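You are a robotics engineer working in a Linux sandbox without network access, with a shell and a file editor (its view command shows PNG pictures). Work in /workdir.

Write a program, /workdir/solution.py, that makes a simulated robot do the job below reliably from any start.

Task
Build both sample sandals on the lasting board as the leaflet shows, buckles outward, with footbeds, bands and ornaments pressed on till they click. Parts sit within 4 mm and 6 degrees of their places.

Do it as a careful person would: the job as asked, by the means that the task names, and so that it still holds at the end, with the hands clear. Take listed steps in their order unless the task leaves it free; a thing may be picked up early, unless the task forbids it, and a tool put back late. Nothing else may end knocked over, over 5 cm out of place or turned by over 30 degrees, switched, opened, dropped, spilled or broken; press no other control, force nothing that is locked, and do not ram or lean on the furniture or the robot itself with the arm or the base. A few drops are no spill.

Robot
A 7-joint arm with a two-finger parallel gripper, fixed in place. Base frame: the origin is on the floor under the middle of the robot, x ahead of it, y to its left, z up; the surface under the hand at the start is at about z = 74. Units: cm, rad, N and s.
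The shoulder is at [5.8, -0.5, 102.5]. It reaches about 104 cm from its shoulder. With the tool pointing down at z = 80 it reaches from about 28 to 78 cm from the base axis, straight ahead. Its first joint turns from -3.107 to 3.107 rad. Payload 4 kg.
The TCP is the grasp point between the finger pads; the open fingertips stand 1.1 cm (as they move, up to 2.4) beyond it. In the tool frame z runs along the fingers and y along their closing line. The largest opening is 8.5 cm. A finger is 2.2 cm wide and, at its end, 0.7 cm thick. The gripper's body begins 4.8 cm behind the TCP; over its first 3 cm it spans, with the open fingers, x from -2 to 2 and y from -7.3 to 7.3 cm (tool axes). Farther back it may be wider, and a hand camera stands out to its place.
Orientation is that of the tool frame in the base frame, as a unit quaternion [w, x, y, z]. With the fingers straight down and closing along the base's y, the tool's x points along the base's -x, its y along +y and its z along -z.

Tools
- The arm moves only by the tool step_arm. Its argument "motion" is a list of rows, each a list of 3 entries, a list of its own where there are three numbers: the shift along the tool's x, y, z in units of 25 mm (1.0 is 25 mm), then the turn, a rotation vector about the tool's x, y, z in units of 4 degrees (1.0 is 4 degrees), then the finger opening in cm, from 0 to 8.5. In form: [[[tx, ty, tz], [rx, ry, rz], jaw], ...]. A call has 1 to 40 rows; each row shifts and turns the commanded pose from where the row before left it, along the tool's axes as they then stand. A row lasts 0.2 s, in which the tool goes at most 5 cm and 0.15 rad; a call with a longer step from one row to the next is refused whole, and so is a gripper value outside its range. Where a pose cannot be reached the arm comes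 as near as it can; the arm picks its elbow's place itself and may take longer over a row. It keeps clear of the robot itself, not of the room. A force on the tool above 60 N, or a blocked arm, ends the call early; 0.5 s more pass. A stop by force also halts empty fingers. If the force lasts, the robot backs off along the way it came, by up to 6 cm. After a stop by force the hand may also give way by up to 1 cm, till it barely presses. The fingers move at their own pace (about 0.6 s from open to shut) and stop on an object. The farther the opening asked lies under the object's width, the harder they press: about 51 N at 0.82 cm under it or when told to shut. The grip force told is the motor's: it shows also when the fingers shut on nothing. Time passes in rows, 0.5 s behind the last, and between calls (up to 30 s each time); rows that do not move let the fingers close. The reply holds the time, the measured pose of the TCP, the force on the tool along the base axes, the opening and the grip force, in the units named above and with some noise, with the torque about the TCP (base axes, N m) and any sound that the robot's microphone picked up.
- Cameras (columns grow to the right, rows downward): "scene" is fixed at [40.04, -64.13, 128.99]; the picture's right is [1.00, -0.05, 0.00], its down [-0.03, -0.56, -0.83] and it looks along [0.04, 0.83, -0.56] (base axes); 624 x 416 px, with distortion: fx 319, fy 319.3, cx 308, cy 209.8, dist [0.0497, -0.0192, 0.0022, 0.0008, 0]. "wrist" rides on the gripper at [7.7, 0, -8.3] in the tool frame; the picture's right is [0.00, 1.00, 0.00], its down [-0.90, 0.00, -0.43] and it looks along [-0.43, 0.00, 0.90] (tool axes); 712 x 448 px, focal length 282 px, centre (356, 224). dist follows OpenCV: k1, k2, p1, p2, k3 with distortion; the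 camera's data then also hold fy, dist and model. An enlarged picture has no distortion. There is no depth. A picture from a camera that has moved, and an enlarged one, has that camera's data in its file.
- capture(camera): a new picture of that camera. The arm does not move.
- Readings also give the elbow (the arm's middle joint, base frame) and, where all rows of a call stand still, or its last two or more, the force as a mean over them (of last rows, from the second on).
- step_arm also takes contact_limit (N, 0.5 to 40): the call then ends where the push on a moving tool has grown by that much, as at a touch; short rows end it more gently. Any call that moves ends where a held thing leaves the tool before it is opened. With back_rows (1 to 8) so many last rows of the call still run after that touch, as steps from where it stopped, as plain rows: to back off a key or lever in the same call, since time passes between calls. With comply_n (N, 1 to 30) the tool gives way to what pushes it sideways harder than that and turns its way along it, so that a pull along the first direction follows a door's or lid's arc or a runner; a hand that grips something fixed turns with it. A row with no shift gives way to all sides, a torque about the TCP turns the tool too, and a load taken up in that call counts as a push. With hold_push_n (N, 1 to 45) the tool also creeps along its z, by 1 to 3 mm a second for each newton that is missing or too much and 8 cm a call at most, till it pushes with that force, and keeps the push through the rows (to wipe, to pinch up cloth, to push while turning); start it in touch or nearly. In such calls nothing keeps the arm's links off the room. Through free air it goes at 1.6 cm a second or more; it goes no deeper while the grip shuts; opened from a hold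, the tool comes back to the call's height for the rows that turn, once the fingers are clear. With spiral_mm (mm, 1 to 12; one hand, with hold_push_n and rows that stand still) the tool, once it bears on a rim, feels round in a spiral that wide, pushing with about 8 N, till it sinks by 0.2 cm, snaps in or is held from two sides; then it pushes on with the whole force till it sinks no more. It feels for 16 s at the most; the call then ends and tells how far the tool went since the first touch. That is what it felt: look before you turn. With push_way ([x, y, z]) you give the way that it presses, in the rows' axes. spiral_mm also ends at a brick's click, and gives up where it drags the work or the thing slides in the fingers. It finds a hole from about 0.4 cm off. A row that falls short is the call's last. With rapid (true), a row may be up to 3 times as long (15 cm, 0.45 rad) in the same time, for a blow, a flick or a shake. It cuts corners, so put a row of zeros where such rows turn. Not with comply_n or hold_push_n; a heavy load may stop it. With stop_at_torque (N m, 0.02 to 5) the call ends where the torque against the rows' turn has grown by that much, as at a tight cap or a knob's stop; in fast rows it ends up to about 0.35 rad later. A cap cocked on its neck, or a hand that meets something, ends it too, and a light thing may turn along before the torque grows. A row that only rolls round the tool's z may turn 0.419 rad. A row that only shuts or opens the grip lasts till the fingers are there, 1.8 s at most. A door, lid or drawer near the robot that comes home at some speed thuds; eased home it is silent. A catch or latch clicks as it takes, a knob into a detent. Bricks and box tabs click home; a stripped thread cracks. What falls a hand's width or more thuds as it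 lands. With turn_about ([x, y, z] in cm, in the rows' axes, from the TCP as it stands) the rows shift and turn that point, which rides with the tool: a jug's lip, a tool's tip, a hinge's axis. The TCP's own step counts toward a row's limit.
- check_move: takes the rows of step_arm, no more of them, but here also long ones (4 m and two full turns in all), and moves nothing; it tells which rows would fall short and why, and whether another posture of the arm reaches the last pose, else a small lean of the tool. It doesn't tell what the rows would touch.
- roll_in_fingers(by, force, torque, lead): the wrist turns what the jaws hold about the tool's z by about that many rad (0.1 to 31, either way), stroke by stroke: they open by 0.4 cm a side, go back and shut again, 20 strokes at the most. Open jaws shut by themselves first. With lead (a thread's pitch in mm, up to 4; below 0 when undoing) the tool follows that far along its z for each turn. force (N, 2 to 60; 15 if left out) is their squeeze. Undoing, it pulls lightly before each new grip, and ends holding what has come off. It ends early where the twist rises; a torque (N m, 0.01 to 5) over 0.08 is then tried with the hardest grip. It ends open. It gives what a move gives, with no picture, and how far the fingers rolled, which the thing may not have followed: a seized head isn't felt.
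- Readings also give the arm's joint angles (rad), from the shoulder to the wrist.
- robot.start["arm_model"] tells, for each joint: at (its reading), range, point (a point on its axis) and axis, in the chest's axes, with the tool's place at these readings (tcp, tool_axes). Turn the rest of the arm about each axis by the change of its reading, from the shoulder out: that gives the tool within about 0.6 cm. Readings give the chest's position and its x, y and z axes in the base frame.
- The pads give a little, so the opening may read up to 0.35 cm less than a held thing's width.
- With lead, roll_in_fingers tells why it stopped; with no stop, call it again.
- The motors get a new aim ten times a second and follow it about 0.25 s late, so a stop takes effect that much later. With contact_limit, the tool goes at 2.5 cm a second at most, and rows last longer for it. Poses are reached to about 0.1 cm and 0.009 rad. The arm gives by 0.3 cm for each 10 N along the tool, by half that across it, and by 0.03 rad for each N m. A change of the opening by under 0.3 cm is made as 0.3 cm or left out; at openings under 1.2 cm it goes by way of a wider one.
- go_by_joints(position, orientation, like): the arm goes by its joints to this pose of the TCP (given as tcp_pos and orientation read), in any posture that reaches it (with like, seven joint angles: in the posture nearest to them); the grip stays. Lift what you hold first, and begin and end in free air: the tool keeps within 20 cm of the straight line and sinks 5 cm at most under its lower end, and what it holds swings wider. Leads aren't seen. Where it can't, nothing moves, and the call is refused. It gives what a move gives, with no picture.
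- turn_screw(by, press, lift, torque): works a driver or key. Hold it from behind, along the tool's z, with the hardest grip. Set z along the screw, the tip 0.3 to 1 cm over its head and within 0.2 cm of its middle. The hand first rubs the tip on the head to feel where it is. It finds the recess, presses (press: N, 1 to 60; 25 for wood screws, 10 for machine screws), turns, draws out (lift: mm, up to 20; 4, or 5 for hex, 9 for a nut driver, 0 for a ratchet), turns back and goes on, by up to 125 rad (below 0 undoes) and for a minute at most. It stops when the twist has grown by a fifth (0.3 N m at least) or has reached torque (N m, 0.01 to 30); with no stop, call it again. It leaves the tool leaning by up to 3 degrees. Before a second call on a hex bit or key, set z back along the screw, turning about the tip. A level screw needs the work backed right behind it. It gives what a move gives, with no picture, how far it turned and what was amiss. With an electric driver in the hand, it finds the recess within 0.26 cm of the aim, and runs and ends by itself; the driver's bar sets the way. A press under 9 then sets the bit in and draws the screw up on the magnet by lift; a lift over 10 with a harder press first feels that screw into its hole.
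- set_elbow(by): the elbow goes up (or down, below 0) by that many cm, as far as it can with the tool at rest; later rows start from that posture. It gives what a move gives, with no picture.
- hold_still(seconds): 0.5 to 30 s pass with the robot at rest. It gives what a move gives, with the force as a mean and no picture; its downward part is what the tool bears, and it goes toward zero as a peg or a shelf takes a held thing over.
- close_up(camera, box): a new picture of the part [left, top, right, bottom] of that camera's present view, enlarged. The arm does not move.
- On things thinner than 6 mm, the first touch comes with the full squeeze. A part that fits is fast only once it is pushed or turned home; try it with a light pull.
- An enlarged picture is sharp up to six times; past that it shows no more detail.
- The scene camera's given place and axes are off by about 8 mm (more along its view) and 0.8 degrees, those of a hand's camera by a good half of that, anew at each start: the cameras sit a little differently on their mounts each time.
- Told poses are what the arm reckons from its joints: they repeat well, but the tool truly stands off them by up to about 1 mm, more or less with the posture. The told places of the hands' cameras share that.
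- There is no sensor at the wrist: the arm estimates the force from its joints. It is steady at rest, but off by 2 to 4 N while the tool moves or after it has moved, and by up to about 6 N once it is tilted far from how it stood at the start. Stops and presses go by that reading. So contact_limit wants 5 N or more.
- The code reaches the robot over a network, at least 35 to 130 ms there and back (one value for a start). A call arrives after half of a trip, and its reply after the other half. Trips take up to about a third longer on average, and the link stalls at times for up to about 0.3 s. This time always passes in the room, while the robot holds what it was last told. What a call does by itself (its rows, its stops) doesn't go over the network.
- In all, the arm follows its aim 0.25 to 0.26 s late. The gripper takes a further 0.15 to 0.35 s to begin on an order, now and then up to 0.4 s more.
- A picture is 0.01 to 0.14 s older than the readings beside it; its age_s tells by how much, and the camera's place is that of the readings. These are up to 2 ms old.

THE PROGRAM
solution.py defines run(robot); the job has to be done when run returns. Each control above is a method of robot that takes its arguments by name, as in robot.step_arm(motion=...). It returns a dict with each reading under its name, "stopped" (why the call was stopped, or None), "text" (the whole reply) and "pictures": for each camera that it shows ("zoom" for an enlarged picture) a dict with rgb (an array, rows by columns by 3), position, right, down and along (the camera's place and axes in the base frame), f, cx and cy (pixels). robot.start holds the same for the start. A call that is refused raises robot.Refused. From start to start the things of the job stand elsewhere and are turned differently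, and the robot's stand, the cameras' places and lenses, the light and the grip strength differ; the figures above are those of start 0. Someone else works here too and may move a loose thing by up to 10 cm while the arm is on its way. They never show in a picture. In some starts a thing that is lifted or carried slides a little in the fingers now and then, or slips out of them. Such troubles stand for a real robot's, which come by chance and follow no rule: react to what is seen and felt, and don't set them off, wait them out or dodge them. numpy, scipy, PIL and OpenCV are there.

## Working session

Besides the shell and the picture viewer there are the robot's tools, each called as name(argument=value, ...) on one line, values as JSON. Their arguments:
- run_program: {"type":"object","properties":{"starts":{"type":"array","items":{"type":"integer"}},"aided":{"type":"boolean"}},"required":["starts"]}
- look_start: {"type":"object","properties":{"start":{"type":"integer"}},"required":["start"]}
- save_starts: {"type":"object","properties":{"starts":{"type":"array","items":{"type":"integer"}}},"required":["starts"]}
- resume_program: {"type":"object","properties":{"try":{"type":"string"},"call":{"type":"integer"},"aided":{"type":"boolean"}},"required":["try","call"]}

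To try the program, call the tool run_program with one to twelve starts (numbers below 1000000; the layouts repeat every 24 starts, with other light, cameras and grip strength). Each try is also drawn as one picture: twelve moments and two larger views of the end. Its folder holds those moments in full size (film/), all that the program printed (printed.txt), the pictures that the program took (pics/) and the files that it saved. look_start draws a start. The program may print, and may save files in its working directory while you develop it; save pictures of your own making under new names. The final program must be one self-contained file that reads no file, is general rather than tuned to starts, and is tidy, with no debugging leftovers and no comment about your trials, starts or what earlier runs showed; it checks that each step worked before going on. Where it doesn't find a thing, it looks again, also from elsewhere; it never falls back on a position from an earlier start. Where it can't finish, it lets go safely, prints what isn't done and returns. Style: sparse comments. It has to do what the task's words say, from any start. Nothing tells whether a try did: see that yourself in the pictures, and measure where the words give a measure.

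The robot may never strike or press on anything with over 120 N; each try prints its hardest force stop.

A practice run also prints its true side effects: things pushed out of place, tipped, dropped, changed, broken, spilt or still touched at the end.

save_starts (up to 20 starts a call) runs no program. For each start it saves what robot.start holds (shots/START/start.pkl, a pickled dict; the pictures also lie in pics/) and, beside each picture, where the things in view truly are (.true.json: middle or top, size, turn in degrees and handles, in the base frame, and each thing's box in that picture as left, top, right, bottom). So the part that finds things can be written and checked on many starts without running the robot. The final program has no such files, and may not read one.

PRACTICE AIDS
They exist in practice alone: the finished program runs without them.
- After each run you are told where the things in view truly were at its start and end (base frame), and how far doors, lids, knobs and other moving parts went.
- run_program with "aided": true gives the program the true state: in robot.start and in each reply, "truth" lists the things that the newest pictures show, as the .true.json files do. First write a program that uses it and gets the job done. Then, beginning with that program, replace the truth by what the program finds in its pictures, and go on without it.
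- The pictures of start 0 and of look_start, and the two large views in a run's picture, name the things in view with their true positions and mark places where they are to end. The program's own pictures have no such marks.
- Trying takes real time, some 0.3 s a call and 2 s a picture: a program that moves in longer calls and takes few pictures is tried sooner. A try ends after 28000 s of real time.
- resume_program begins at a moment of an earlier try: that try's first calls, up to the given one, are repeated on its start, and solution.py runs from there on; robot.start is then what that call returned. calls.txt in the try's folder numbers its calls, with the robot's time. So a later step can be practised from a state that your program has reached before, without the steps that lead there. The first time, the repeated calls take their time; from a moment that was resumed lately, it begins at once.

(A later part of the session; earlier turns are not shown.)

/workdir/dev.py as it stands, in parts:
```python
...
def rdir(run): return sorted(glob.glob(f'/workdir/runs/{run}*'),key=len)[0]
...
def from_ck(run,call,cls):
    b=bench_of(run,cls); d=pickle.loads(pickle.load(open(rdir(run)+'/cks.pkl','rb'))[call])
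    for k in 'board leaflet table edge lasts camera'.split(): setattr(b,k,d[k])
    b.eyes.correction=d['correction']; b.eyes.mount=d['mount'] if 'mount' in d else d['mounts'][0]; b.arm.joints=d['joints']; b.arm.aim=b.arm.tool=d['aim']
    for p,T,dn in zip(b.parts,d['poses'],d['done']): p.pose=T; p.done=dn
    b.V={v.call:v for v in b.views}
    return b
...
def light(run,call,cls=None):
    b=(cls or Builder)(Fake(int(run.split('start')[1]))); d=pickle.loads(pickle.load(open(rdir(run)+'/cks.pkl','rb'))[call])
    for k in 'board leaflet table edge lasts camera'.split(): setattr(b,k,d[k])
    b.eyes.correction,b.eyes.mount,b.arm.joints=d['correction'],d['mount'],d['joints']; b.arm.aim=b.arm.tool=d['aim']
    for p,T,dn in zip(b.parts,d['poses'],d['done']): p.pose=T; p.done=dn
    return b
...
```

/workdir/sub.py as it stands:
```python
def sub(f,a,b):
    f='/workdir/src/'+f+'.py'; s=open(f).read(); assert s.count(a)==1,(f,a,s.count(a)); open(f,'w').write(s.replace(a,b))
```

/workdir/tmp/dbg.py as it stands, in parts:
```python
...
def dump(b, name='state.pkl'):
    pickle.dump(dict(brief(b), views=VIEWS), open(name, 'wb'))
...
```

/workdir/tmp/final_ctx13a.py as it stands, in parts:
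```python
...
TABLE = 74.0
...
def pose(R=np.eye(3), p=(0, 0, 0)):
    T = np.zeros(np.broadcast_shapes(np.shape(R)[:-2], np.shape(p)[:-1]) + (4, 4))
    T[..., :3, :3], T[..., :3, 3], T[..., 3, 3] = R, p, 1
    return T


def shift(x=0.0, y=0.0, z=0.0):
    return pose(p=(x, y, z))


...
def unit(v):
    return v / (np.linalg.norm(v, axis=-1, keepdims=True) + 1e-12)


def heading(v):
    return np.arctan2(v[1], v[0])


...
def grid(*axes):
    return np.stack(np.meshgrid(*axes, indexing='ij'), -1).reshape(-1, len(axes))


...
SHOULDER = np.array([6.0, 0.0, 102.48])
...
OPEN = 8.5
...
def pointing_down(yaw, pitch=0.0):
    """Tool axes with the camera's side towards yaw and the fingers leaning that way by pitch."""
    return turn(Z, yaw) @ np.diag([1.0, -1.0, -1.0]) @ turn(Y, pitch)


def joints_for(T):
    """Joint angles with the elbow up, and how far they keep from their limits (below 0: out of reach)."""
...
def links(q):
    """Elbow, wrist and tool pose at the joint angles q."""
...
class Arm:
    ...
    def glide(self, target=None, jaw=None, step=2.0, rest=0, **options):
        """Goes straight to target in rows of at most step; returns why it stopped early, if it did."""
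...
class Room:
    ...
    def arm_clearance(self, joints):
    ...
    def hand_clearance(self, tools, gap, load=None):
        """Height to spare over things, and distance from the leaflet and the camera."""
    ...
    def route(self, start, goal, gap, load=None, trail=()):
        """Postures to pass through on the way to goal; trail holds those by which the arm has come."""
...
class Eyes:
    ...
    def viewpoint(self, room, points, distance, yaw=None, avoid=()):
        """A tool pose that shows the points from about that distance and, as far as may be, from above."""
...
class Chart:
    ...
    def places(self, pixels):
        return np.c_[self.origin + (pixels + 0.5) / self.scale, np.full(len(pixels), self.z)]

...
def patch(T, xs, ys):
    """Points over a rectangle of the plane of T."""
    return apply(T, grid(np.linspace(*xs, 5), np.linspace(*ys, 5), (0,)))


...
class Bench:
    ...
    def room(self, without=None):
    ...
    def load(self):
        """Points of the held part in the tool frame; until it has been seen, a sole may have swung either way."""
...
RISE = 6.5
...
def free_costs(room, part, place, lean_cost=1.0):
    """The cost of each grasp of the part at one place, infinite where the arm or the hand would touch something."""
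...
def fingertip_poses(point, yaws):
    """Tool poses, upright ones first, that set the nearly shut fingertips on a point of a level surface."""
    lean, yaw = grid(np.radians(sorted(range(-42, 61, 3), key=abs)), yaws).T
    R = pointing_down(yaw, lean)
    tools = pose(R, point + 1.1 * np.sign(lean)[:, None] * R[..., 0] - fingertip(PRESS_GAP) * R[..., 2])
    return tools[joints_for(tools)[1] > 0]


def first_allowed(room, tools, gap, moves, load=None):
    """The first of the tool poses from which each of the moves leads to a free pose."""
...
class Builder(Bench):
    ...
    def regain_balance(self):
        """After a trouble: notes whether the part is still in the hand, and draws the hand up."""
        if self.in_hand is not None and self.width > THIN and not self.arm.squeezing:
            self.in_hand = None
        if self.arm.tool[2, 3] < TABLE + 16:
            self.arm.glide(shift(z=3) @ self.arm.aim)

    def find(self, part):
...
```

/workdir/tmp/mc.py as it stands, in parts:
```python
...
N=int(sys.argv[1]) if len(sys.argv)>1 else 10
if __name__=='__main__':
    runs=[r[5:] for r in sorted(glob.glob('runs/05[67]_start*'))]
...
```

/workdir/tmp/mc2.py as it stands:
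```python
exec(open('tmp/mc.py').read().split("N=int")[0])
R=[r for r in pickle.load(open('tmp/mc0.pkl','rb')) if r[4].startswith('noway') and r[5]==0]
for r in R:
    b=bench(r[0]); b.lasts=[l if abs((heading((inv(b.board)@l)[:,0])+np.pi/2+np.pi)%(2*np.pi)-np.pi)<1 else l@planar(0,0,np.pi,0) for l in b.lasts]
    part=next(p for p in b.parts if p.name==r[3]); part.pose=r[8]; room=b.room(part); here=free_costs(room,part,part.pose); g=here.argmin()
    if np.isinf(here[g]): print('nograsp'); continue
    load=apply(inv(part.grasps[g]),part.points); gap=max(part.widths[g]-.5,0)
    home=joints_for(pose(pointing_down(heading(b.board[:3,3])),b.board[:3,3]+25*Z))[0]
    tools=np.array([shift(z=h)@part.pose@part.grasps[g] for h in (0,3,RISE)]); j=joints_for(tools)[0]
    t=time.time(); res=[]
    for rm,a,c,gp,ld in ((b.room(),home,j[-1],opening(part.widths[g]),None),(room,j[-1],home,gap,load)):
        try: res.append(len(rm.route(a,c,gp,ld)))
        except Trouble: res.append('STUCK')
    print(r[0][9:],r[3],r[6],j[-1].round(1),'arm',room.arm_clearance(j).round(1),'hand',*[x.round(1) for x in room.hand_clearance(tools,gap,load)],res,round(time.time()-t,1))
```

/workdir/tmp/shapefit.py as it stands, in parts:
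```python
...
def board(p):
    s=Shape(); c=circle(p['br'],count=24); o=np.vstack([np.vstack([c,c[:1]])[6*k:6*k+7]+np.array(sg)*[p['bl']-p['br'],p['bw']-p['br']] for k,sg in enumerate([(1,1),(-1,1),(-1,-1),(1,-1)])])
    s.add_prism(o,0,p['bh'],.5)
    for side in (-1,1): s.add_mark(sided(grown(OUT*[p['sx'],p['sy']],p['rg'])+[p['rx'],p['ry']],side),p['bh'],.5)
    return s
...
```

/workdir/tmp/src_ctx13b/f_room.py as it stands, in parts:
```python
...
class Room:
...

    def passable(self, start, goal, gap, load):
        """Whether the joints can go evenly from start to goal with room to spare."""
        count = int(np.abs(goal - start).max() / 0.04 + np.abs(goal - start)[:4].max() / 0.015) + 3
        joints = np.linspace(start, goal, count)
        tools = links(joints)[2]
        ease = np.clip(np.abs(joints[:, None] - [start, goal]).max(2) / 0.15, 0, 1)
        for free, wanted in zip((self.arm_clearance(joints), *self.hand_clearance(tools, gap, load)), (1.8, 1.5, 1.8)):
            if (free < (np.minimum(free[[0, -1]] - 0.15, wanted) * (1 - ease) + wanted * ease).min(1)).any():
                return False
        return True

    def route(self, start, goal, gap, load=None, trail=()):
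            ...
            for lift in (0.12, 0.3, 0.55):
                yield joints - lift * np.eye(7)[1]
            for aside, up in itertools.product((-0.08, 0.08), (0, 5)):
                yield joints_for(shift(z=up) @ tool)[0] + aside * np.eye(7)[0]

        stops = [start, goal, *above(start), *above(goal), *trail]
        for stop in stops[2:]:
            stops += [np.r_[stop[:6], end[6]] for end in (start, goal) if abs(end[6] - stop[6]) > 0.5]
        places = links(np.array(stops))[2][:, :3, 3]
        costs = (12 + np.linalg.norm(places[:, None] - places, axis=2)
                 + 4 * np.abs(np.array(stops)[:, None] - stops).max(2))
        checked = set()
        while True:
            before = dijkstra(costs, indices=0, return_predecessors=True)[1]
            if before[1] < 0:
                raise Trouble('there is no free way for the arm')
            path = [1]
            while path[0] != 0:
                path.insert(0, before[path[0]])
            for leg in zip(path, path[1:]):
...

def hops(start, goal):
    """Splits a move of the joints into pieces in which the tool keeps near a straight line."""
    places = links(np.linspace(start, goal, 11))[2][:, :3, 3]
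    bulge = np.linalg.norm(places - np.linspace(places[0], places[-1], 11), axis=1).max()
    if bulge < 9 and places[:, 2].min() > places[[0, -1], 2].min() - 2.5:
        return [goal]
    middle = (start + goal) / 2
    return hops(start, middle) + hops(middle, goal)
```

```bash
cd /workdir && cat > tmp/r2.py <<'EOF'
exec(open('dev.py').read())
run='065_start1112'
for call in (190,194):
    b=light(run,call); room=b.room(); j=b.arm.joints
    print('camera',b.camera,'joints',j.round(2),'elbow',links(j)[0].round(1),'wrist',links(j)[1].round(1),'arm',room.arm_clearance(j).round(1),'hand',room.hand_clearance(links(j)[2][None],8.5))
    near=b.arm.tool[:3,3]*[1,1,0]+TABLE*Z
    T=b.eyes.viewpoint(room,patch(shift(*near),(-18,18),(-18,18)),42); g=joints_for(T)[0]
    print('goal',g.round(2),T[:3,3].round(1),'elbow',links(g)[0].round(1),'wrist',links(g)[1].round(1),'arm',room.arm_clearance(g).round(1),'hand',room.hand_clearance(T[None],8.5))
    home=joints_for(pose(pointing_down(heading(b.board[:3,3])),b.board[:3,3]+25*Z))[0]
    for name,a,c in (('start->home',j,home),('home->goal',home,g),('start->goal',j,g)):
        try: print(name,[x.round(2) for x in room.route(a,c,8.5)])
        except Trouble: print(name,'STUCK')
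EOF
python3 tmp/r2.py
```

```text
camera [ 39.99  49.69 128.58] joints [ 0.88  1.09 -0.04  0.74  0.    1.05  0.12] elbow [ 29.8  28.8 121.9] wrist [ 48.6  52.7 113.9] arm 4.6 hand (array([8.617]), array([13.68]))
goal [ 0.99  0.41  0.    1.62  0.31  0.44 -0.43] [ 44.9  51.6 103.4] elbow [ 15.3  14.1 141. ] wrist [ 30.8  37.6 127.1] arm 4.5 hand (array([26.721]), array([2.766]))
start->home [array([ 0.36,  0.93,  0.  ,  0.56, -0.  ,  1.65, -0.03])]
home->goal [array([ 0.99,  0.41,  0.  ,  1.62,  0.31,  0.44, -0.43])]
start->goal STUCK
camera [ 39.99  49.69 128.58] joints [ 0.88  1.05 -0.04  0.63  0.    1.2   0.11] elbow [ 29.2  28.2 123.4] wrist [ 48.6  52.7 119.9] arm 0.6 hand (array([14.656]), array([15.968]))
goal [ 0.99  0.41  0.    1.62  0.31  0.44 -0.43] [ 44.9  51.6 103.4] elbow [ 15.3  14.1 141. ] wrist [ 30.8  37.6 127.1] arm 4.5 hand (array([26.721]), array([2.766]))
start->home [array([ 0.36,  0.93,  0.  ,  0.56, -0.  ,  1.65, -0.03])]
home->goal [array([ 0.99,  0.41,  0.  ,  1.62,  0.31,  0.44, -0.43])]
start->goal STUCK
```

```bash
cd /workdir && cat > tmp/mr.py <<'EOF'
exec(open('dev.py').read())
from multiprocessing import Pool
import collections
def job(a):
    run,seed=a; c=pickle.load(open(rdir(run)+'/cks.pkl','rb')); b=light(run,min(c)); rng=np.random.default_rng(seed); out=[]
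    side=1 if b.board[1,3]>0 else -1
    for cam in ((40,49.6*side,128.7),(22.5,49.6*side,128.7),(40,64.4*side,128.7),(40,-49.6*side,128.7),(5,49.6*side,128.7),(40,49.6*side,144.7)):
        b.camera=np.array(cam); room=b.room(); P=[]
        while len(P)<N:
            kind=rng.integers(4); part=b.parts[rng.integers(16)]; p=part.pose[:3,3]
            if rng.random()<.5: p=np.r_[np.array(cam[:2])+rng.normal(0,14,2),TABLE]
            if cv2.pointPolygonTest(b.edge.astype('float32'),(float(p[0]),float(p[1])),False)<0: continue
            try:
                if kind==0:
                    here=free_costs(b.room(part),part,part.pose)
                    if np.isinf(here).all(): continue
                    g=np.argsort(here+rng.uniform(0,1,len(here)))[0]; T=shift(z=RISE)@part.pose@part.grasps[g]; name='grasp'
                elif kind==1:
                    tools=fingertip_poses(p*[1,1,0]+75*Z,[rng.uniform(0,6.3)]); T=first_allowed(room,tools,OPEN,[0*Z,3.5*Z]) if len(tools) else None
                    if T is None: continue
                    T=shift(z=3.5)@T; name='drag'
                else:
                    r,d=((18,42),(6,27))[kind-2]; b.arm.joints=P[-1][1] if P else b.arm.joints
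                    T=b.eyes.viewpoint(room,patch(shift(*p[:2],TABLE),(-r,r),(-r,r)),d); name='view%d'%d
            except Trouble: continue
            P.append((name,joints_for(T)[0]))
        for (n1,j1),(n2,j2) in itertools.permutations(P,2):
            if rng.random()>3/N: continue
            t=time.time()
            try: way=room.route(j1,j2,OPEN); res=len(way); low=min([min(room.arm_clearance(j),*[x[0] for x in room.hand_clearance(links(j)[2][None],OPEN)]) for j in way[:-1]],default=9)
            except Trouble: res=low=0
            out.append((run,cam,n1,n2,j1,j2,res,time.time()-t,low))
    return out
N=int(sys.argv[1])
if __name__=='__main__':
    runs=[r[5:] for r in sorted(glob.glob('runs/062_start*')+glob.glob('runs/065_start1112')+glob.glob('runs/058_start531'))]
    with Pool(2) as Q: R=sum(Q.map(job,[(r,k) for k,r in enumerate(runs)]),[])
    pickle.dump(R,open('tmp/mr.pkl','wb'))
    print(len(R),'hops',sorted(collections.Counter(r[6] for r in R).items()))
    print('stuck',collections.Counter((r[1],r[2],r[3]) for r in R if r[6]==0).most_common(12))
    print('time',np.percentile([r[7] for r in R],[50,90,99,100]).round(2),'lowest stop',np.sort([r[8] for r in R if r[6]])[:8].round(1))
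EOF
time python3 tmp/mr.py 8
```

```text
multiprocessing.pool.RemoteTraceback: 
"""
Traceback (most recent call last):
  File "/workdir/tmp/mr.py", line 10, in job
    kind=rng.integers(4); part=b.parts[rng.integers(16)]; p=part.pose[:3,3]
                                                            ~~~~~~~~~^^^^^^
TypeError: 'NoneType' object is not subscriptable
"""

The above exception was the direct cause of the following exception:

Traceback (most recent call last):
  File "/workdir/tmp/mr.py", line 37, in <module>
    with Pool(2) as Q: R=sum(Q.map(job,[(r,k) for k,r in enumerate(runs)]),[])
                             ~~~~~^^^^^^^^^^^^^^^^^^^^^^^^^^^^^^^^^^^^^^^^
TypeError: 'NoneType' object is not subscriptable

real	5m12.344s
user	9m51.866s
sys	0m0.507s
```

```bash
cd /workdir && cat > tmp/q3.py <<'EOF'
exec(open('dev.py').read())
for r in sorted(glob.glob('runs/05[78]_start*')+glob.glob('runs/06[25]_start*')):
    c=pickle.load(open(r+'/cks.pkl','rb')); b=light(r[5:],min(c)); m=[p.name for p in b.parts if p.pose is None]
    if m: print(r,m,min(c),b.camera)
EOF
python3 tmp/q3.py
sed -i 's/kind=rng.integers(4); part=b.parts\[rng.integers(16)\]; p=part.pose\[:3,3\]/kind=rng.integers(4); part=rng.choice([q for q in b.parts if q.pose is not None]); p=part.pose[:3,3]/' tmp/mr.py
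sed -i "s/runs=\[r\[5:\] for r in sorted(.*/runs=['062_start540','062_start541','062_start544','062_start546','062_start550','062_start551','065_start1112','058_start531']/" tmp/mr.py
time python3 tmp/mr.py 8; cp tmp/mr.pkl tmp/mr0.pkl
```

```text
runs/062_start548 ['right flower'] 73 [ 40.47  64.6  144.74]
972 hops [(0, 19), (1, 674), (2, 227), (3, 37), (4, 11), (5, 3), (6, 1)]
stuck [(((40, -49.6, 128.7), 'view27', 'view27'), 4), (((40, 49.6, 128.7), 'view42', 'view27'), 2), (((40, 64.4, 128.7), 'view42', 'view42'), 2), (((22.5, -49.6, 128.7), 'grasp', 'grasp'), 2), (((22.5, -49.6, 128.7), 'view27', 'view27'), 2), (((5, -49.6, 128.7), 'view42', 'view42'), 2), (((40, 49.6, 128.7), 'view27', 'view27'), 1), (((22.5, 49.6, 128.7), 'drag', 'drag'), 1), (((22.5, -49.6, 128.7), 'grasp', 'view27'), 1), (((5, -49.6, 128.7), 'view42', 'grasp'), 1), (((5, -49.6, 128.7), 'view42', 'view27'), 1)]
time [ 0.01  0.05  7.2  10.04] lowest stop [-0.3  0.2  0.8  1.4  1.4  1.5  1.9  1.9]
real	2m36.815s
user	4m6.601s
sys	0m0.259s
```

```bash
cd /workdir && python3 - <<'EOF'
s=open('src/f_room.py').read()
a=s.index("    def passable(self"); b=s.index("        places = links(np.array(stops))")
new='''    def clearances(self, joints, gap, load):
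        return self.arm_clearance(joints), *self.hand_clearance(links(joints)[2], gap, load)

    def passable(self, start, goal, gap, load):
        """Whether the joints can go evenly from start to goal with room to spare."""
        count = int(np.abs(goal - start).max() / 0.04 + np.abs(goal - start)[:4].max() / 0.015) + 3
        joints = np.linspace(start, goal, count)
        ease = np.clip(np.abs(joints[:, None] - [start, goal]).max(2) / 0.15, 0, 1)
        for free, wanted in zip(self.clearances(joints, gap, load), (1.8, 1.5, 1.8)):
            if (free < (np.minimum(free[[0, -1]] - 0.15, wanted) * (1 - ease) + wanted * ease).min(1)).any():
                return False
        return True

    def route(self, start, goal, gap, load=None, trail=()):
        """Postures to pass through on the way to goal; trail holds those by which the arm has come."""
        stops = np.array([*ways_out(start), *ways_out(goal), *ways_round(start, goal), *trail])
        stops = np.vstack([stops, *(np.c_[stops[:, :6], np.full(len(stops), end[6])][np.abs(stops[:, 6] - end[6]) > 0.5]
                                    for end in (start, goal))])
        stops = np.vstack([start, goal, stops[np.min(self.clearances(stops, gap, load), 0) > 0.8]])
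'''
s=s[:a]+new+s[b:]
s=s.replace("""        places = links(np.array(stops))[2][:, :3, 3]
        costs = (12 + np.linalg.norm(places[:, None] - places, axis=2)
                 + 4 * np.abs(np.array(stops)[:, None] - stops).max(2))
""","""        places = links(stops)[2][:, :3, 3]
        costs = 12 + np.linalg.norm(places[:, None] - places, axis=2) + 4 * np.abs(stops[:, None] - stops).max(2)
""")
s=s.replace('''def hops(start, goal):''','''def ways_out(joints):
    """Postures above and beside the given one."""
    tool = links(joints)[2]
    inward = unit((SHOULDER - tool[:3, 3]) * [1, 1, 0])
    for up, back in [(5, 0), (5, 4), (11, 0), (11, 8), (20, 0), (20, 12), (34, 5), (34, 18), (0, 8), (0, -8), (-8, 0)]:
        moved, slack = joints_for(shift(*(up * Z + back * inward)) @ tool)
        if slack > -0.1:
            yield moved
    for lift in (0.12, 0.3, 0.55):
        yield joints - lift * np.eye(7)[1]
    for aside, up in itertools.product((-0.35, -0.08, 0.08, 0.35), (0, 5)):
        yield joints_for(shift(z=up) @ tool)[0] + aside * np.eye(7)[0]


def ways_round(start, goal):
    """Postures with the hand pointing down, between two others and to either side of them."""
    low, high = sorted((start[0], goal[0]))
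    way, reach, height = grid(np.arange(low - 0.8, high + 0.9, 0.4), (32, 48, 64), (18, 38)).T
    R = pointing_down(way)
    joints, slack = joints_for(pose(R, SHOULDER * [1, 1, 0] + reach[:, None] * R[..., 0] + np.outer(TABLE + height, Z)))
    return joints[slack > 0]


def hops(start, goal):''')
open('src/f_room.py','w').write(s)
from sub import sub
sub('k_work', """        if self.arm.tool[2, 3] < TABLE + 16:
            self.arm.glide(shift(z=3) @ self.arm.aim)
""", """        higher = shift(z=3) @ self.arm.aim
        if self.arm.tool[2, 3] < TABLE + 16 and self.room().arm_clearance(joints_for(higher)[0]) > 1.8:
            self.arm.glide(higher)
""")
EOF
python3 tmp/r2.py; time python3 tmp/mr.py 8;  python3 tmp/mc2.py | awk '{print $1,$(NF-2),$(NF-1),$NF}' | paste -sd'|'
```

```text
camera [ 39.99  49.69 128.58] joints [ 0.88  1.09 -0.04  0.74  0.    1.05  0.12] elbow [ 29.8  28.8 121.9] wrist [ 48.6  52.7 113.9] arm 4.6 hand (array([8.617]), array([13.68]))
goal [ 0.99  0.41  0.    1.62  0.31  0.44 -0.43] [ 44.9  51.6 103.4] elbow [ 15.3  14.1 141. ] wrist [ 30.8  37.6 127.1] arm 4.5 hand (array([26.721]), array([2.766]))
start->home [array([ 0.36,  0.93,  0.  ,  0.56, -0.  ,  1.65, -0.03])]
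home->goal [array([ 0.99,  0.41,  0.  ,  1.62,  0.31,  0.44, -0.43])]
start->goal [array([ 0.99,  0.52,  0.  ,  1.74,  0.6 ,  0.23, -0.74]), array([ 0.99,  0.41,  0.  ,  1.62,  0.31,  0.44, -0.43])]
camera [ 39.99  49.69 128.58] joints [ 0.88  1.05 -0.04  0.63  0.    1.2   0.11] elbow [ 29.2  28.2 123.4] wrist [ 48.6  52.7 119.9] arm 0.6 hand (array([14.656]), array([15.968]))
goal [ 0.99  0.41  0.    1.62  0.31  0.44 -0.43] [ 44.9  51.6 103.4] elbow [ 15.3  14.1 141. ] wrist [ 30.8  37.6 127.1] arm 4.5 hand (array([26.721]), array([2.766]))
start->home [array([ 0.36,  0.93,  0.  ,  0.56, -0.  ,  1.65, -0.03])]
home->goal [array([ 0.99,  0.41,  0.  ,  1.62,  0.31,  0.44, -0.43])]
start->goal [array([ 0.89,  1.11,  0.  ,  0.76, -0.03,  1.01,  0.13]), array([ 0.99,  0.52,  0.  ,  1.74,  0.6 ,  0.23, -0.74]), array([ 0.99,  0.41,  0.  ,  1.62,  0.31,  0.44, -0.43])]
972 hops [(1, 674), (2, 238), (3, 52), (4, 8)]
stuck []
time [ 0.02  0.06  1.98 17.47] lowest stop [0.8 1.5 1.5 1.5 1.5 1.6 1.9 1.9]
504 [3, 3] 0.5|504 [2, 3] 0.4|504 [2, 3] 0.4|505 [2, 2] 0.2|508 [2, 2] 0.7|508 [2, 3] 0.1|508 [2, 2] 0.2|512 [2, 3] 0.1|513 [2, 2] 0.1|516 [2, 3] 0.1|518 [2, 2] 0.2|518 [2, 2] 0.3|518 [2, 2] 0.2|518 [2, 2] 0.2|519 [1, 3] 0.1|519 [2, 2] 0.2|521 [2, 3] 0.2|522 [2, 3] 0.1|522 [3, 3] 0.4|522 [3, 3] 0.3|522 [3, 3] 0.4|522 [3, 3] 0.3|523 [2, 2] 0.2|524 [1, 2] 0.1|524 [2, 3] 0.2|525 [2, 3] 0.2|525 [2, 3] 0.2|526 [2, 4] 0.9|526 [3, 3] 0.9|526 [2, 2] 0.3|526 [1, 3] 0.1
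real	1m22.633s
user	2m13.090s
sys	0m0.219s
```

```bash
cd /workdir && sed -i 's/, (0, 8), (0, -8), (-8, 0)\]:/, (0, 8), (0, -8)]:/' src/f_room.py && python3 tmp/r2.py | grep start && time python3 tmp/mr.py 14; sed -n 1,75p runs/062_start548/log.txt | grep -v swing | cut -c1-150 | sed -n 14,80p
```

```text
start->home [array([ 0.36,  0.93,  0.  ,  0.56, -0.  ,  1.65, -0.03])]
start->goal [array([ 0.89,  0.88,  0.  ,  1.21, -0.04,  0.8 , -0.43]), array([ 0.91,  0.41,  0.  ,  1.62,  0.31,  0.44, -0.43]), array([ 0.99,  0.41,  0.  ,  1.62,  0.31,  0.44, -0.43])]
start->home [array([ 0.36,  0.93,  0.  ,  0.56, -0.  ,  1.65, -0.03])]
start->goal [array([ 0.48,  0.9 ,  0.  ,  0.85, -0.  ,  1.39,  0.  ]), array([ 0.99,  0.41,  0.  ,  1.62,  0.31,  0.44, -0.43])]
1853 hops [(0, 11), (1, 1250), (2, 448), (3, 129), (4, 14), (5, 1)]
stuck [(((22.5, 49.6, 128.7), 'view27', 'view27'), 4), (((22.5, 49.6, 128.7), 'view42', 'view27'), 2), (((22.5, 49.6, 128.7), 'view27', 'view42'), 1), (((40, 49.6, 128.7), 'view27', 'grasp'), 1), (((40, 49.6, 128.7), 'grasp', 'view27'), 1), (((22.5, 49.6, 128.7), 'drag', 'view27'), 1), (((22.5, 49.6, 128.7), 'view27', 'drag'), 1)]
time [ 0.02  0.11  5.27 17.27] lowest stop [0.8 0.9 0.9 0.9 0.9 0.9 0.9 1.6]
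[23] leaflet (41.19,27.51,74.00 y91.2 t0.0) 0.75
[26] view 11
[28] view 12
[30] view 13
[30] identify right buckle band (48.99,-18.40,75.00 y30.9 t90.0) 0.95
[32] view 14
[32] identify left instep band (57.64,-14.07,75.10 y15.0 t90.0) 0.94
[34] view 15
[34] identify None None 0
[36] view 16
[36] identify left toe band (38.58,1.95,75.00 y155.5 t90.0) 0.98
[38] view 17
[38] identify left flower (46.98,0.60,74.00 y125.6 t0.0) 1.0
[40] view 18
[40] identify left concho (50.06,11.13,74.00 y90.7 t0.0) 0.99
[42] view 19
[42] identify right concho (47.08,43.29,74.00 y100.1 t0.0) 0.96
[44] view 20
[44] identify left flower (47.89,55.58,74.00 y117.7 t0.0) 1.0
[46] view 21
[46] identify right toe band (35.99,59.68,75.00 y169.3 t90.0) 0.97
[48] view 22
[50] view 23
[50] identify left buckle band (38.43,67.92,75.00 y0.8 t90.0) 0.96
[52] view 24
[52] identify right instep band (50.72,76.01,75.10 y-53.9 t90.0) 0.99
[55] view 25
[58] view 26
[61] view 27
real	3m42.624s
user	6m36.147s
sys	0m0.287s
```

```bash
cd /workdir && ls && wc -l src/*.py && cat build.sh final.sh
```

```text
build.sh
dev.py
dev_fit.py
dev_img.py
dev_kin.py
drift.py
final.sh
lg.sh
lib0.py
mont.py
pics
resume.py
runs
seq.py
shots
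sl.sh
solution.py
src
start0
stats.py
sub.py
tmp
    73 src/a_head.py
   117 src/b_shapes.py
   174 src/c_view.py
   241 src/d_parts.py
   135 src/e_arm.py
   168 src/f_room.py
   100 src/g_eyes.py
   227 src/h_find.py
   125 src/hh_fallen.py
   346 src/i_bench.py
   197 src/j_plan.py
   456 src/k_work.py
    18 src/z_run.py
  2377 total
#!/bin/bash
# build.sh [extra files...]: concatenates src/*.py (+ extras) into solution.py
cd /workdir; cat src/*.py "$@" > solution.py; python3 -c "import ast;ast.parse(open('/workdir/solution.py').read())"; wc -l solution.py
#!/bin/bash
# final build: no dev lines
cd /workdir; cat src/*.py | python3 -c "
import sys,re
for l in sys.stdin:
    m=re.match(r'(\\s*).*#DEV ?(.*)\\n',l)
    if not m: sys.stdout.write(l)
    elif m[2]: print(m[1]+m[2])
" > solution.py; python3 -c "import ast;ast.parse(open('/workdir/solution.py').read())"; wc -l solution.py; grep -c DEV solution.py
```

```bash
cd /workdir && cat src/h_find.py
```

```text
# ---------------------------------------------------------------- finding things
# Colours are (lightness, greenness, blueness) on a log scale, less those of the table.

TINTS = {'outsole': [(-0.42, -0.19, -0.54), (-0.67, -0.15, -0.05)],
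         'midsole': [(0.06, -0.07, -0.62), (0.6, -0.15, -0.06)],
         'footbed': [(0.14, -0.1, -0.57), (0.44, -0.11, -0.16)],
         'band': [(-0.49, -0.42, -0.58), (-0.48, -0.19, 0.31)],
         'concho': [(-0.45, 0.07, -0.89), (-0.12, -0.15, -0.02)],
         'flower': [(0.51, -0.14, -0.05), (0.19, 0.09, -0.95)]}
BOARD_TINT, RECESS_TINT, LAST_TINT = (0.3, -0.15, 0.03), (-0.25, -0.14, 0.19), (0.2, 0.15, -1.1)
PALE = 0.4  # lighter things may be overexposed and show no colour


def tint_of(part):
    return TINTS[part.kind.split()[-1]][part.side == RIGHT]


def tints(rgb, grain=1):
    log = np.log(rgb + 6 * grain ** 0.7)
    red, green, blue = np.moveaxis(log, -1, 0)
    return np.stack([log.mean(-1), green - (red + blue) / 2, blue - red], -1)


def tint_gap(colours, tint):
    return np.linalg.norm(np.subtract(colours, tint) / (0.25, 0.04, 0.08), axis=-1)


def table_tint(views):
    colours = np.vstack([tints(view.rgb[::3, ::3]).reshape(-1, 3) for view in views])
    green = (colours[:, 1] > 0.09) & (np.abs(colours[:, 2] + 0.15) < 0.55) & (colours[:, 0] > 3.7)
    if green.mean() < 0.02:
        raise Trouble('the table is not in view')
    return np.median(colours[green], 0)


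def in_sight(view, room, points):
    """Which points the view shows, steeply enough and clear of the leaflet."""
    rays = view.camera[:3, 3] - points
    seen = view.shows(points) & (unit(rays)[..., 2] > 0.5)
    for share in np.linspace(0, 1, 30):
        seen &= room.to_leaflet(points + share * rays) > 1.0
    return seen


class Chart:
    """A view redrawn on a level plane around a point."""

    def __init__(self, view, room, table, middle, half, scale):
        self.view, self.scale, self.z, self.origin = view, scale, middle[2], middle[:2] - half
        count = 4 * int(half * scale / 2)
        self.points = self.places(grid(np.arange(count), np.arange(count))[:, ::-1]).reshape(count, count, 3)
        seen = in_sight(view, room, self.points[2::4, 2::4])
        self.seen = cv2.resize(seen.astype(np.float32), (count, count)) > 0.99
        rgb = view.sample(view.project(self.points))
        self.colours, self.glare = tints(rgb, view.grain) - table, (rgb.max(-1) > 245) & (rgb.min(-1) > 200)
        _, green, blue = np.moveaxis(self.colours, -1, 0)
        self.bare = self.seen & (green > -0.06) & (blue > -0.3) & (blue < 0.15)
        self.readings, self.shaded = [self.colours], view.grain < 1
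        if self.shaded:
            self.even_out()
        else:
            if self.bare.sum() > 20 * scale ** 2:
                self.colours[..., 0] -= np.percentile(self.colours[self.bare, 0], 60)
            self.plain = self.bare & (np.abs(self.colours[..., 0]) < 0.6)

    def even_out(self):
        """Tells bare table in deep shadows, which take on the hue of what is near, and takes these shadows out."""
        light, green, blue = np.moveaxis(self.colours, -1, 0)
        around = cv2.medianBlur(np.clip(170 + 50 * light, 0, 255).astype(np.uint8), int(5 * self.scale) | 1) / 50 - 3.4
        shade, least_green = self.seen & (light < -0.8), np.interp(light, (-2, -1.4), (-0.13, -0.07))
        self.bare[shade] = ((green > least_green) & (blue > -0.7) & (light < around + 0.4))[shade]
        self.plain = shrunk(self.bare & (cv2.blur(green, (3, 3)) > -0.06), 1)
        weight = self.plain * np.exp(2 * light)
        sums = np.dstack([self.colours * weight[..., None], weight]).astype(np.float32)
        sums = sum(cv2.GaussianBlur(sums, (0, 0), reach * self.scale) / reach ** 5 for reach in (1, 3))
        self.colours = self.colours - sums[..., :3] / (sums[..., 3:] + 1e-9)
        self.readings += [self.colours, self.colours * (1, 0.75, 0.7)]  # dim colours come out deeper

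    def places(self, pixels):
        return np.c_[self.origin + (pixels + 0.5) / self.scale, np.full(len(pixels), self.z)]

    def pixels(self, points):
        """Where the camera sees points on the plane."""
        eye = self.view.camera[:3, 3]
        flat = eye + (points - eye) * (self.z - eye[2]) / np.minimum(points[..., 2:] - eye[2], -1)
        return (flat[..., :2] - self.origin) * self.scale - 0.5

    def like(self, tint, slack=1):
        gap = tint_gap(self.readings, tint).min(0) * ~(self.glare & (tint[0] > PALE))
        return np.clip(2.5 - gap / slack, 0, 1) * (self.seen & ~self.bare)

    def outlines(self, hulls, T):
        faces = []
        for hull in hulls:
            low, high = (self.pixels(apply(T, ring)) for ring in hull)
            faces += [low, high, *np.stack([low, high, np.roll(high, 1, 0), np.roll(low, 1, 0)], 1)]
        return faces

    def mask(self, hulls, T):
        return drawn(self.outlines(hulls, T), self.seen.shape) > 0

    def blobs(self, mask, least, most=np.inf):
        """The pixels of each patch whose area lies in the given range."""
        _, labels, stats, _ = cv2.connectedComponentsWithStats(mask.astype(np.uint8))
        areas = stats[:, cv2.CC_STAT_AREA] / self.scale ** 2
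        return [labels == k for k in range(1, len(areas)) if least < areas[k] < most]

    def matches(self, evidence, hulls, poses, rim, within=None):
        """For each pose: how well the outline can be slid onto the evidence, and the pose that gives."""
        found = []
        for T in poses:
            outlines = self.outlines(hulls, T)
            corners = np.vstack(outlines)
            low = np.floor(corners.min(0) - rim * self.scale - 1)
            size = np.ceil(corners.max(0) + rim * self.scale + 2 - low).astype(int)
            inside = drawn([outline - low for outline in outlines], size[::-1])
            around = swollen(drawn([hull_of(corners - low)], size[::-1]), rim * self.scale)
            hit, near = (cv2.filter2D(evidence.astype(np.float32), -1, kernel.astype(np.float32),
                                      borderType=cv2.BORDER_CONSTANT) for kernel in (inside, around))
            score = 2 * hit / (inside.sum() + near) * (1 if within is None else within)
            at = np.unravel_index(score.argmax(), score.shape)[::-1]
            found.append((score.max(), shift(*(at - size // 2 - low) / self.scale) @ T))
        return sorted(found, key=lambda match: -match[0])


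def fit_level(views, shape, guess, play, angle, others=()):
    """Like fit, for a thing that can only slide and turn on a level surface."""
    level = pose(guess[:3, :3].T, shape.points.mean(0))
    return fit(views, shape, guess, [play, play, 0.02, 0.001, 0.001, angle], level, others)


def fit_any_height(view, shape, guess, play):
    """Like fit_level, with a camera whose place along its view is not yet known."""
    best, ray = (guess, 0), unit(guess[:3, 3] - view.camera[:3, 3])
    for depth in (0, 0.7, -0.7, 1.4, -1.4, 2.1, -2.1):
        with contextlib.suppress(Trouble):
            found = fit([view], shape, shift(*depth * ray) @ guess, [play, play, 0.5, 0.01, 0.01, 0.045 * play])
            best = max(best, found, key=lambda other: other[1])
        if best[1] > 0.9:
            break
    return best


def spot_board(chart, shape):
    """The board's pose if the chart shows it."""
    hulls = [[np.c_[outline, np.full(len(outline), BOARD_TOP)]] * 2 for outline in recesses()]
    poses = [planar(*chart.view.camera[:2, 3], yaw) for yaw in np.radians(range(0, 360, 5))]
    fits = []
    for score, T in chart.matches(chart.like(RECESS_TINT), hulls, poses, 1.0)[:1]:
        if score > 0.5:
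            fits = [fit_any_height(chart.view, shape, T @ planar(0, 0, yaw, 0), 1.5) for yaw in (0, np.pi)]
    T, share = max(fits, key=lambda found: found[1], default=(None, 0))
    return T if share > 0.45 else None


def spot_sole(chart, free, part):
    """How well the chart shows the sole, and where."""
    evidence = chart.like(tint_of(part), 2 if chart.shaded else 1) * free
    poses = [planar(*chart.view.camera[:2, 3], yaw) for yaw in np.radians(range(0, 360, 6))]
    for _ in range(3):
        if evidence.sum() < 70 * chart.scale ** 2:
            break
        score, guess = chart.matches(evidence, part.shape.hulls[:1], poses, 0.6)[0]
        if score < 0.65:
            break
        with contextlib.suppress(Trouble):
            T, share = max((fit_level([chart.view], part.shape, guess @ planar(0, 0, yaw, 0), 1.2, 0.08)
                            for yaw in (0, np.pi)), key=lambda found: found[1])
            if share > 0.5 and sole_kind(chart, part, T) == part.kind:
                return score + share, T
        evidence = evidence * ~chart.mask(part.shape.hulls, guess)
    return 0, None


def sole_kind(chart, part, T):
    """Which sole of the part's outline lies at T: the outsole is told by its colour, the others by holes or slots."""
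    colour = np.median(chart.colours[chart.mask(part.shape.hulls, T) & chart.seen], 0)
    if min(THICKNESS, key=lambda kind: tint_gap(colour, TINTS[kind][part.side == RIGHT])) == 'outsole':
        return 'outsole'
    holes = darkness(chart.view, [(x, 0) for x in PEGS], T)
    slots = darkness(chart.view, [(x, part.side * y + leg) for x, y, half, _, _ in BANDS.values()
                                  for leg in (-half, half)], T)
    return 'midsole' if holes > slots else 'footbed'


def darkness(view, holes, T):
    """How much darker than the rest of its top a sole is where there would be holes."""
    points = apply(T, np.c_[holes, np.full(len(holes), 0.9)][:, None] + grid((0, 1.9), (0,), (0,)))
    light = tints(view.sample(view.project(points)))[view.shows(points).all(1), :, 0]
    return np.median(light[:, 1] - light[:, 0]) if len(light) else 0


def buckle_righted(view, part, T):
    """The pose T of a part; for a buckle band turned half round if the buckle shows on the other leg."""
    if part.kind != 'buckle band':
        return T
    other = T @ pose(HALF_TURN)
    this_leg, other_leg = (support([view], part.shape, place, marks=True) for place in (T, other))
    log('buckle', round(this_leg, 2), round(other_leg, 2))  #DEV
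    return other if other_leg > this_leg + 0.1 else T


def identify(chart, evidence, place, parts):
    """Which of the small parts lies at the place, how, and how well that fits."""
    within = np.linalg.norm(chart.points - place, axis=-1) < 3.5
    guesses, fits = [], []
    # In hard light a band tints its own shadow.
    readings = [evidence, evidence & (chart.colours[..., 0] > -1)][:1 + chart.shaded]
    for part, evidence in itertools.product({part.kind: part for part in parts}.values(), readings):
        for rest in part.rests[:3 if part.kind in BANDS else 1]:
            span = 360 // len(part.symmetries) if rest[2, 2] > 0.9 else 360
            poses = [planar(*place[:2], yaw) @ rest for yaw in np.radians(range(0, span, 10))]
            guesses.append((*chart.matches(evidence, part.shape.hulls, poses, 0.7, within)[0], part))
    for score, guess, part in guesses:
        if score > max(0.5, max(other[0] for other in guesses) - 0.2):
            with contextlib.suppress(Trouble):
                T, share = fit_level([chart.view], part.shape, guess, 0.4, 0.15)
                trim = support([chart.view], part.shape, T, marks=True) if part.kind in BANDS else 0.5
                fits += [(score + 2 * share + 0.4 * trim, T, share, part.kind, part.shape)] * int(share > 0.4)
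    if not fits:
        return None, None, 0
    _, T, share, kind, shape = max(fits, key=lambda found: found[0])
    blue = np.median(chart.colours[chart.mask(shape.hulls, T), 2])
    side = LEFT if {'concho': blue < -0.35, 'flower': blue > -0.45}.get(kind, blue < -0.02) else RIGHT
    return next((part for part in parts if (part.kind, part.side) == (kind, side)), None), T, share
```

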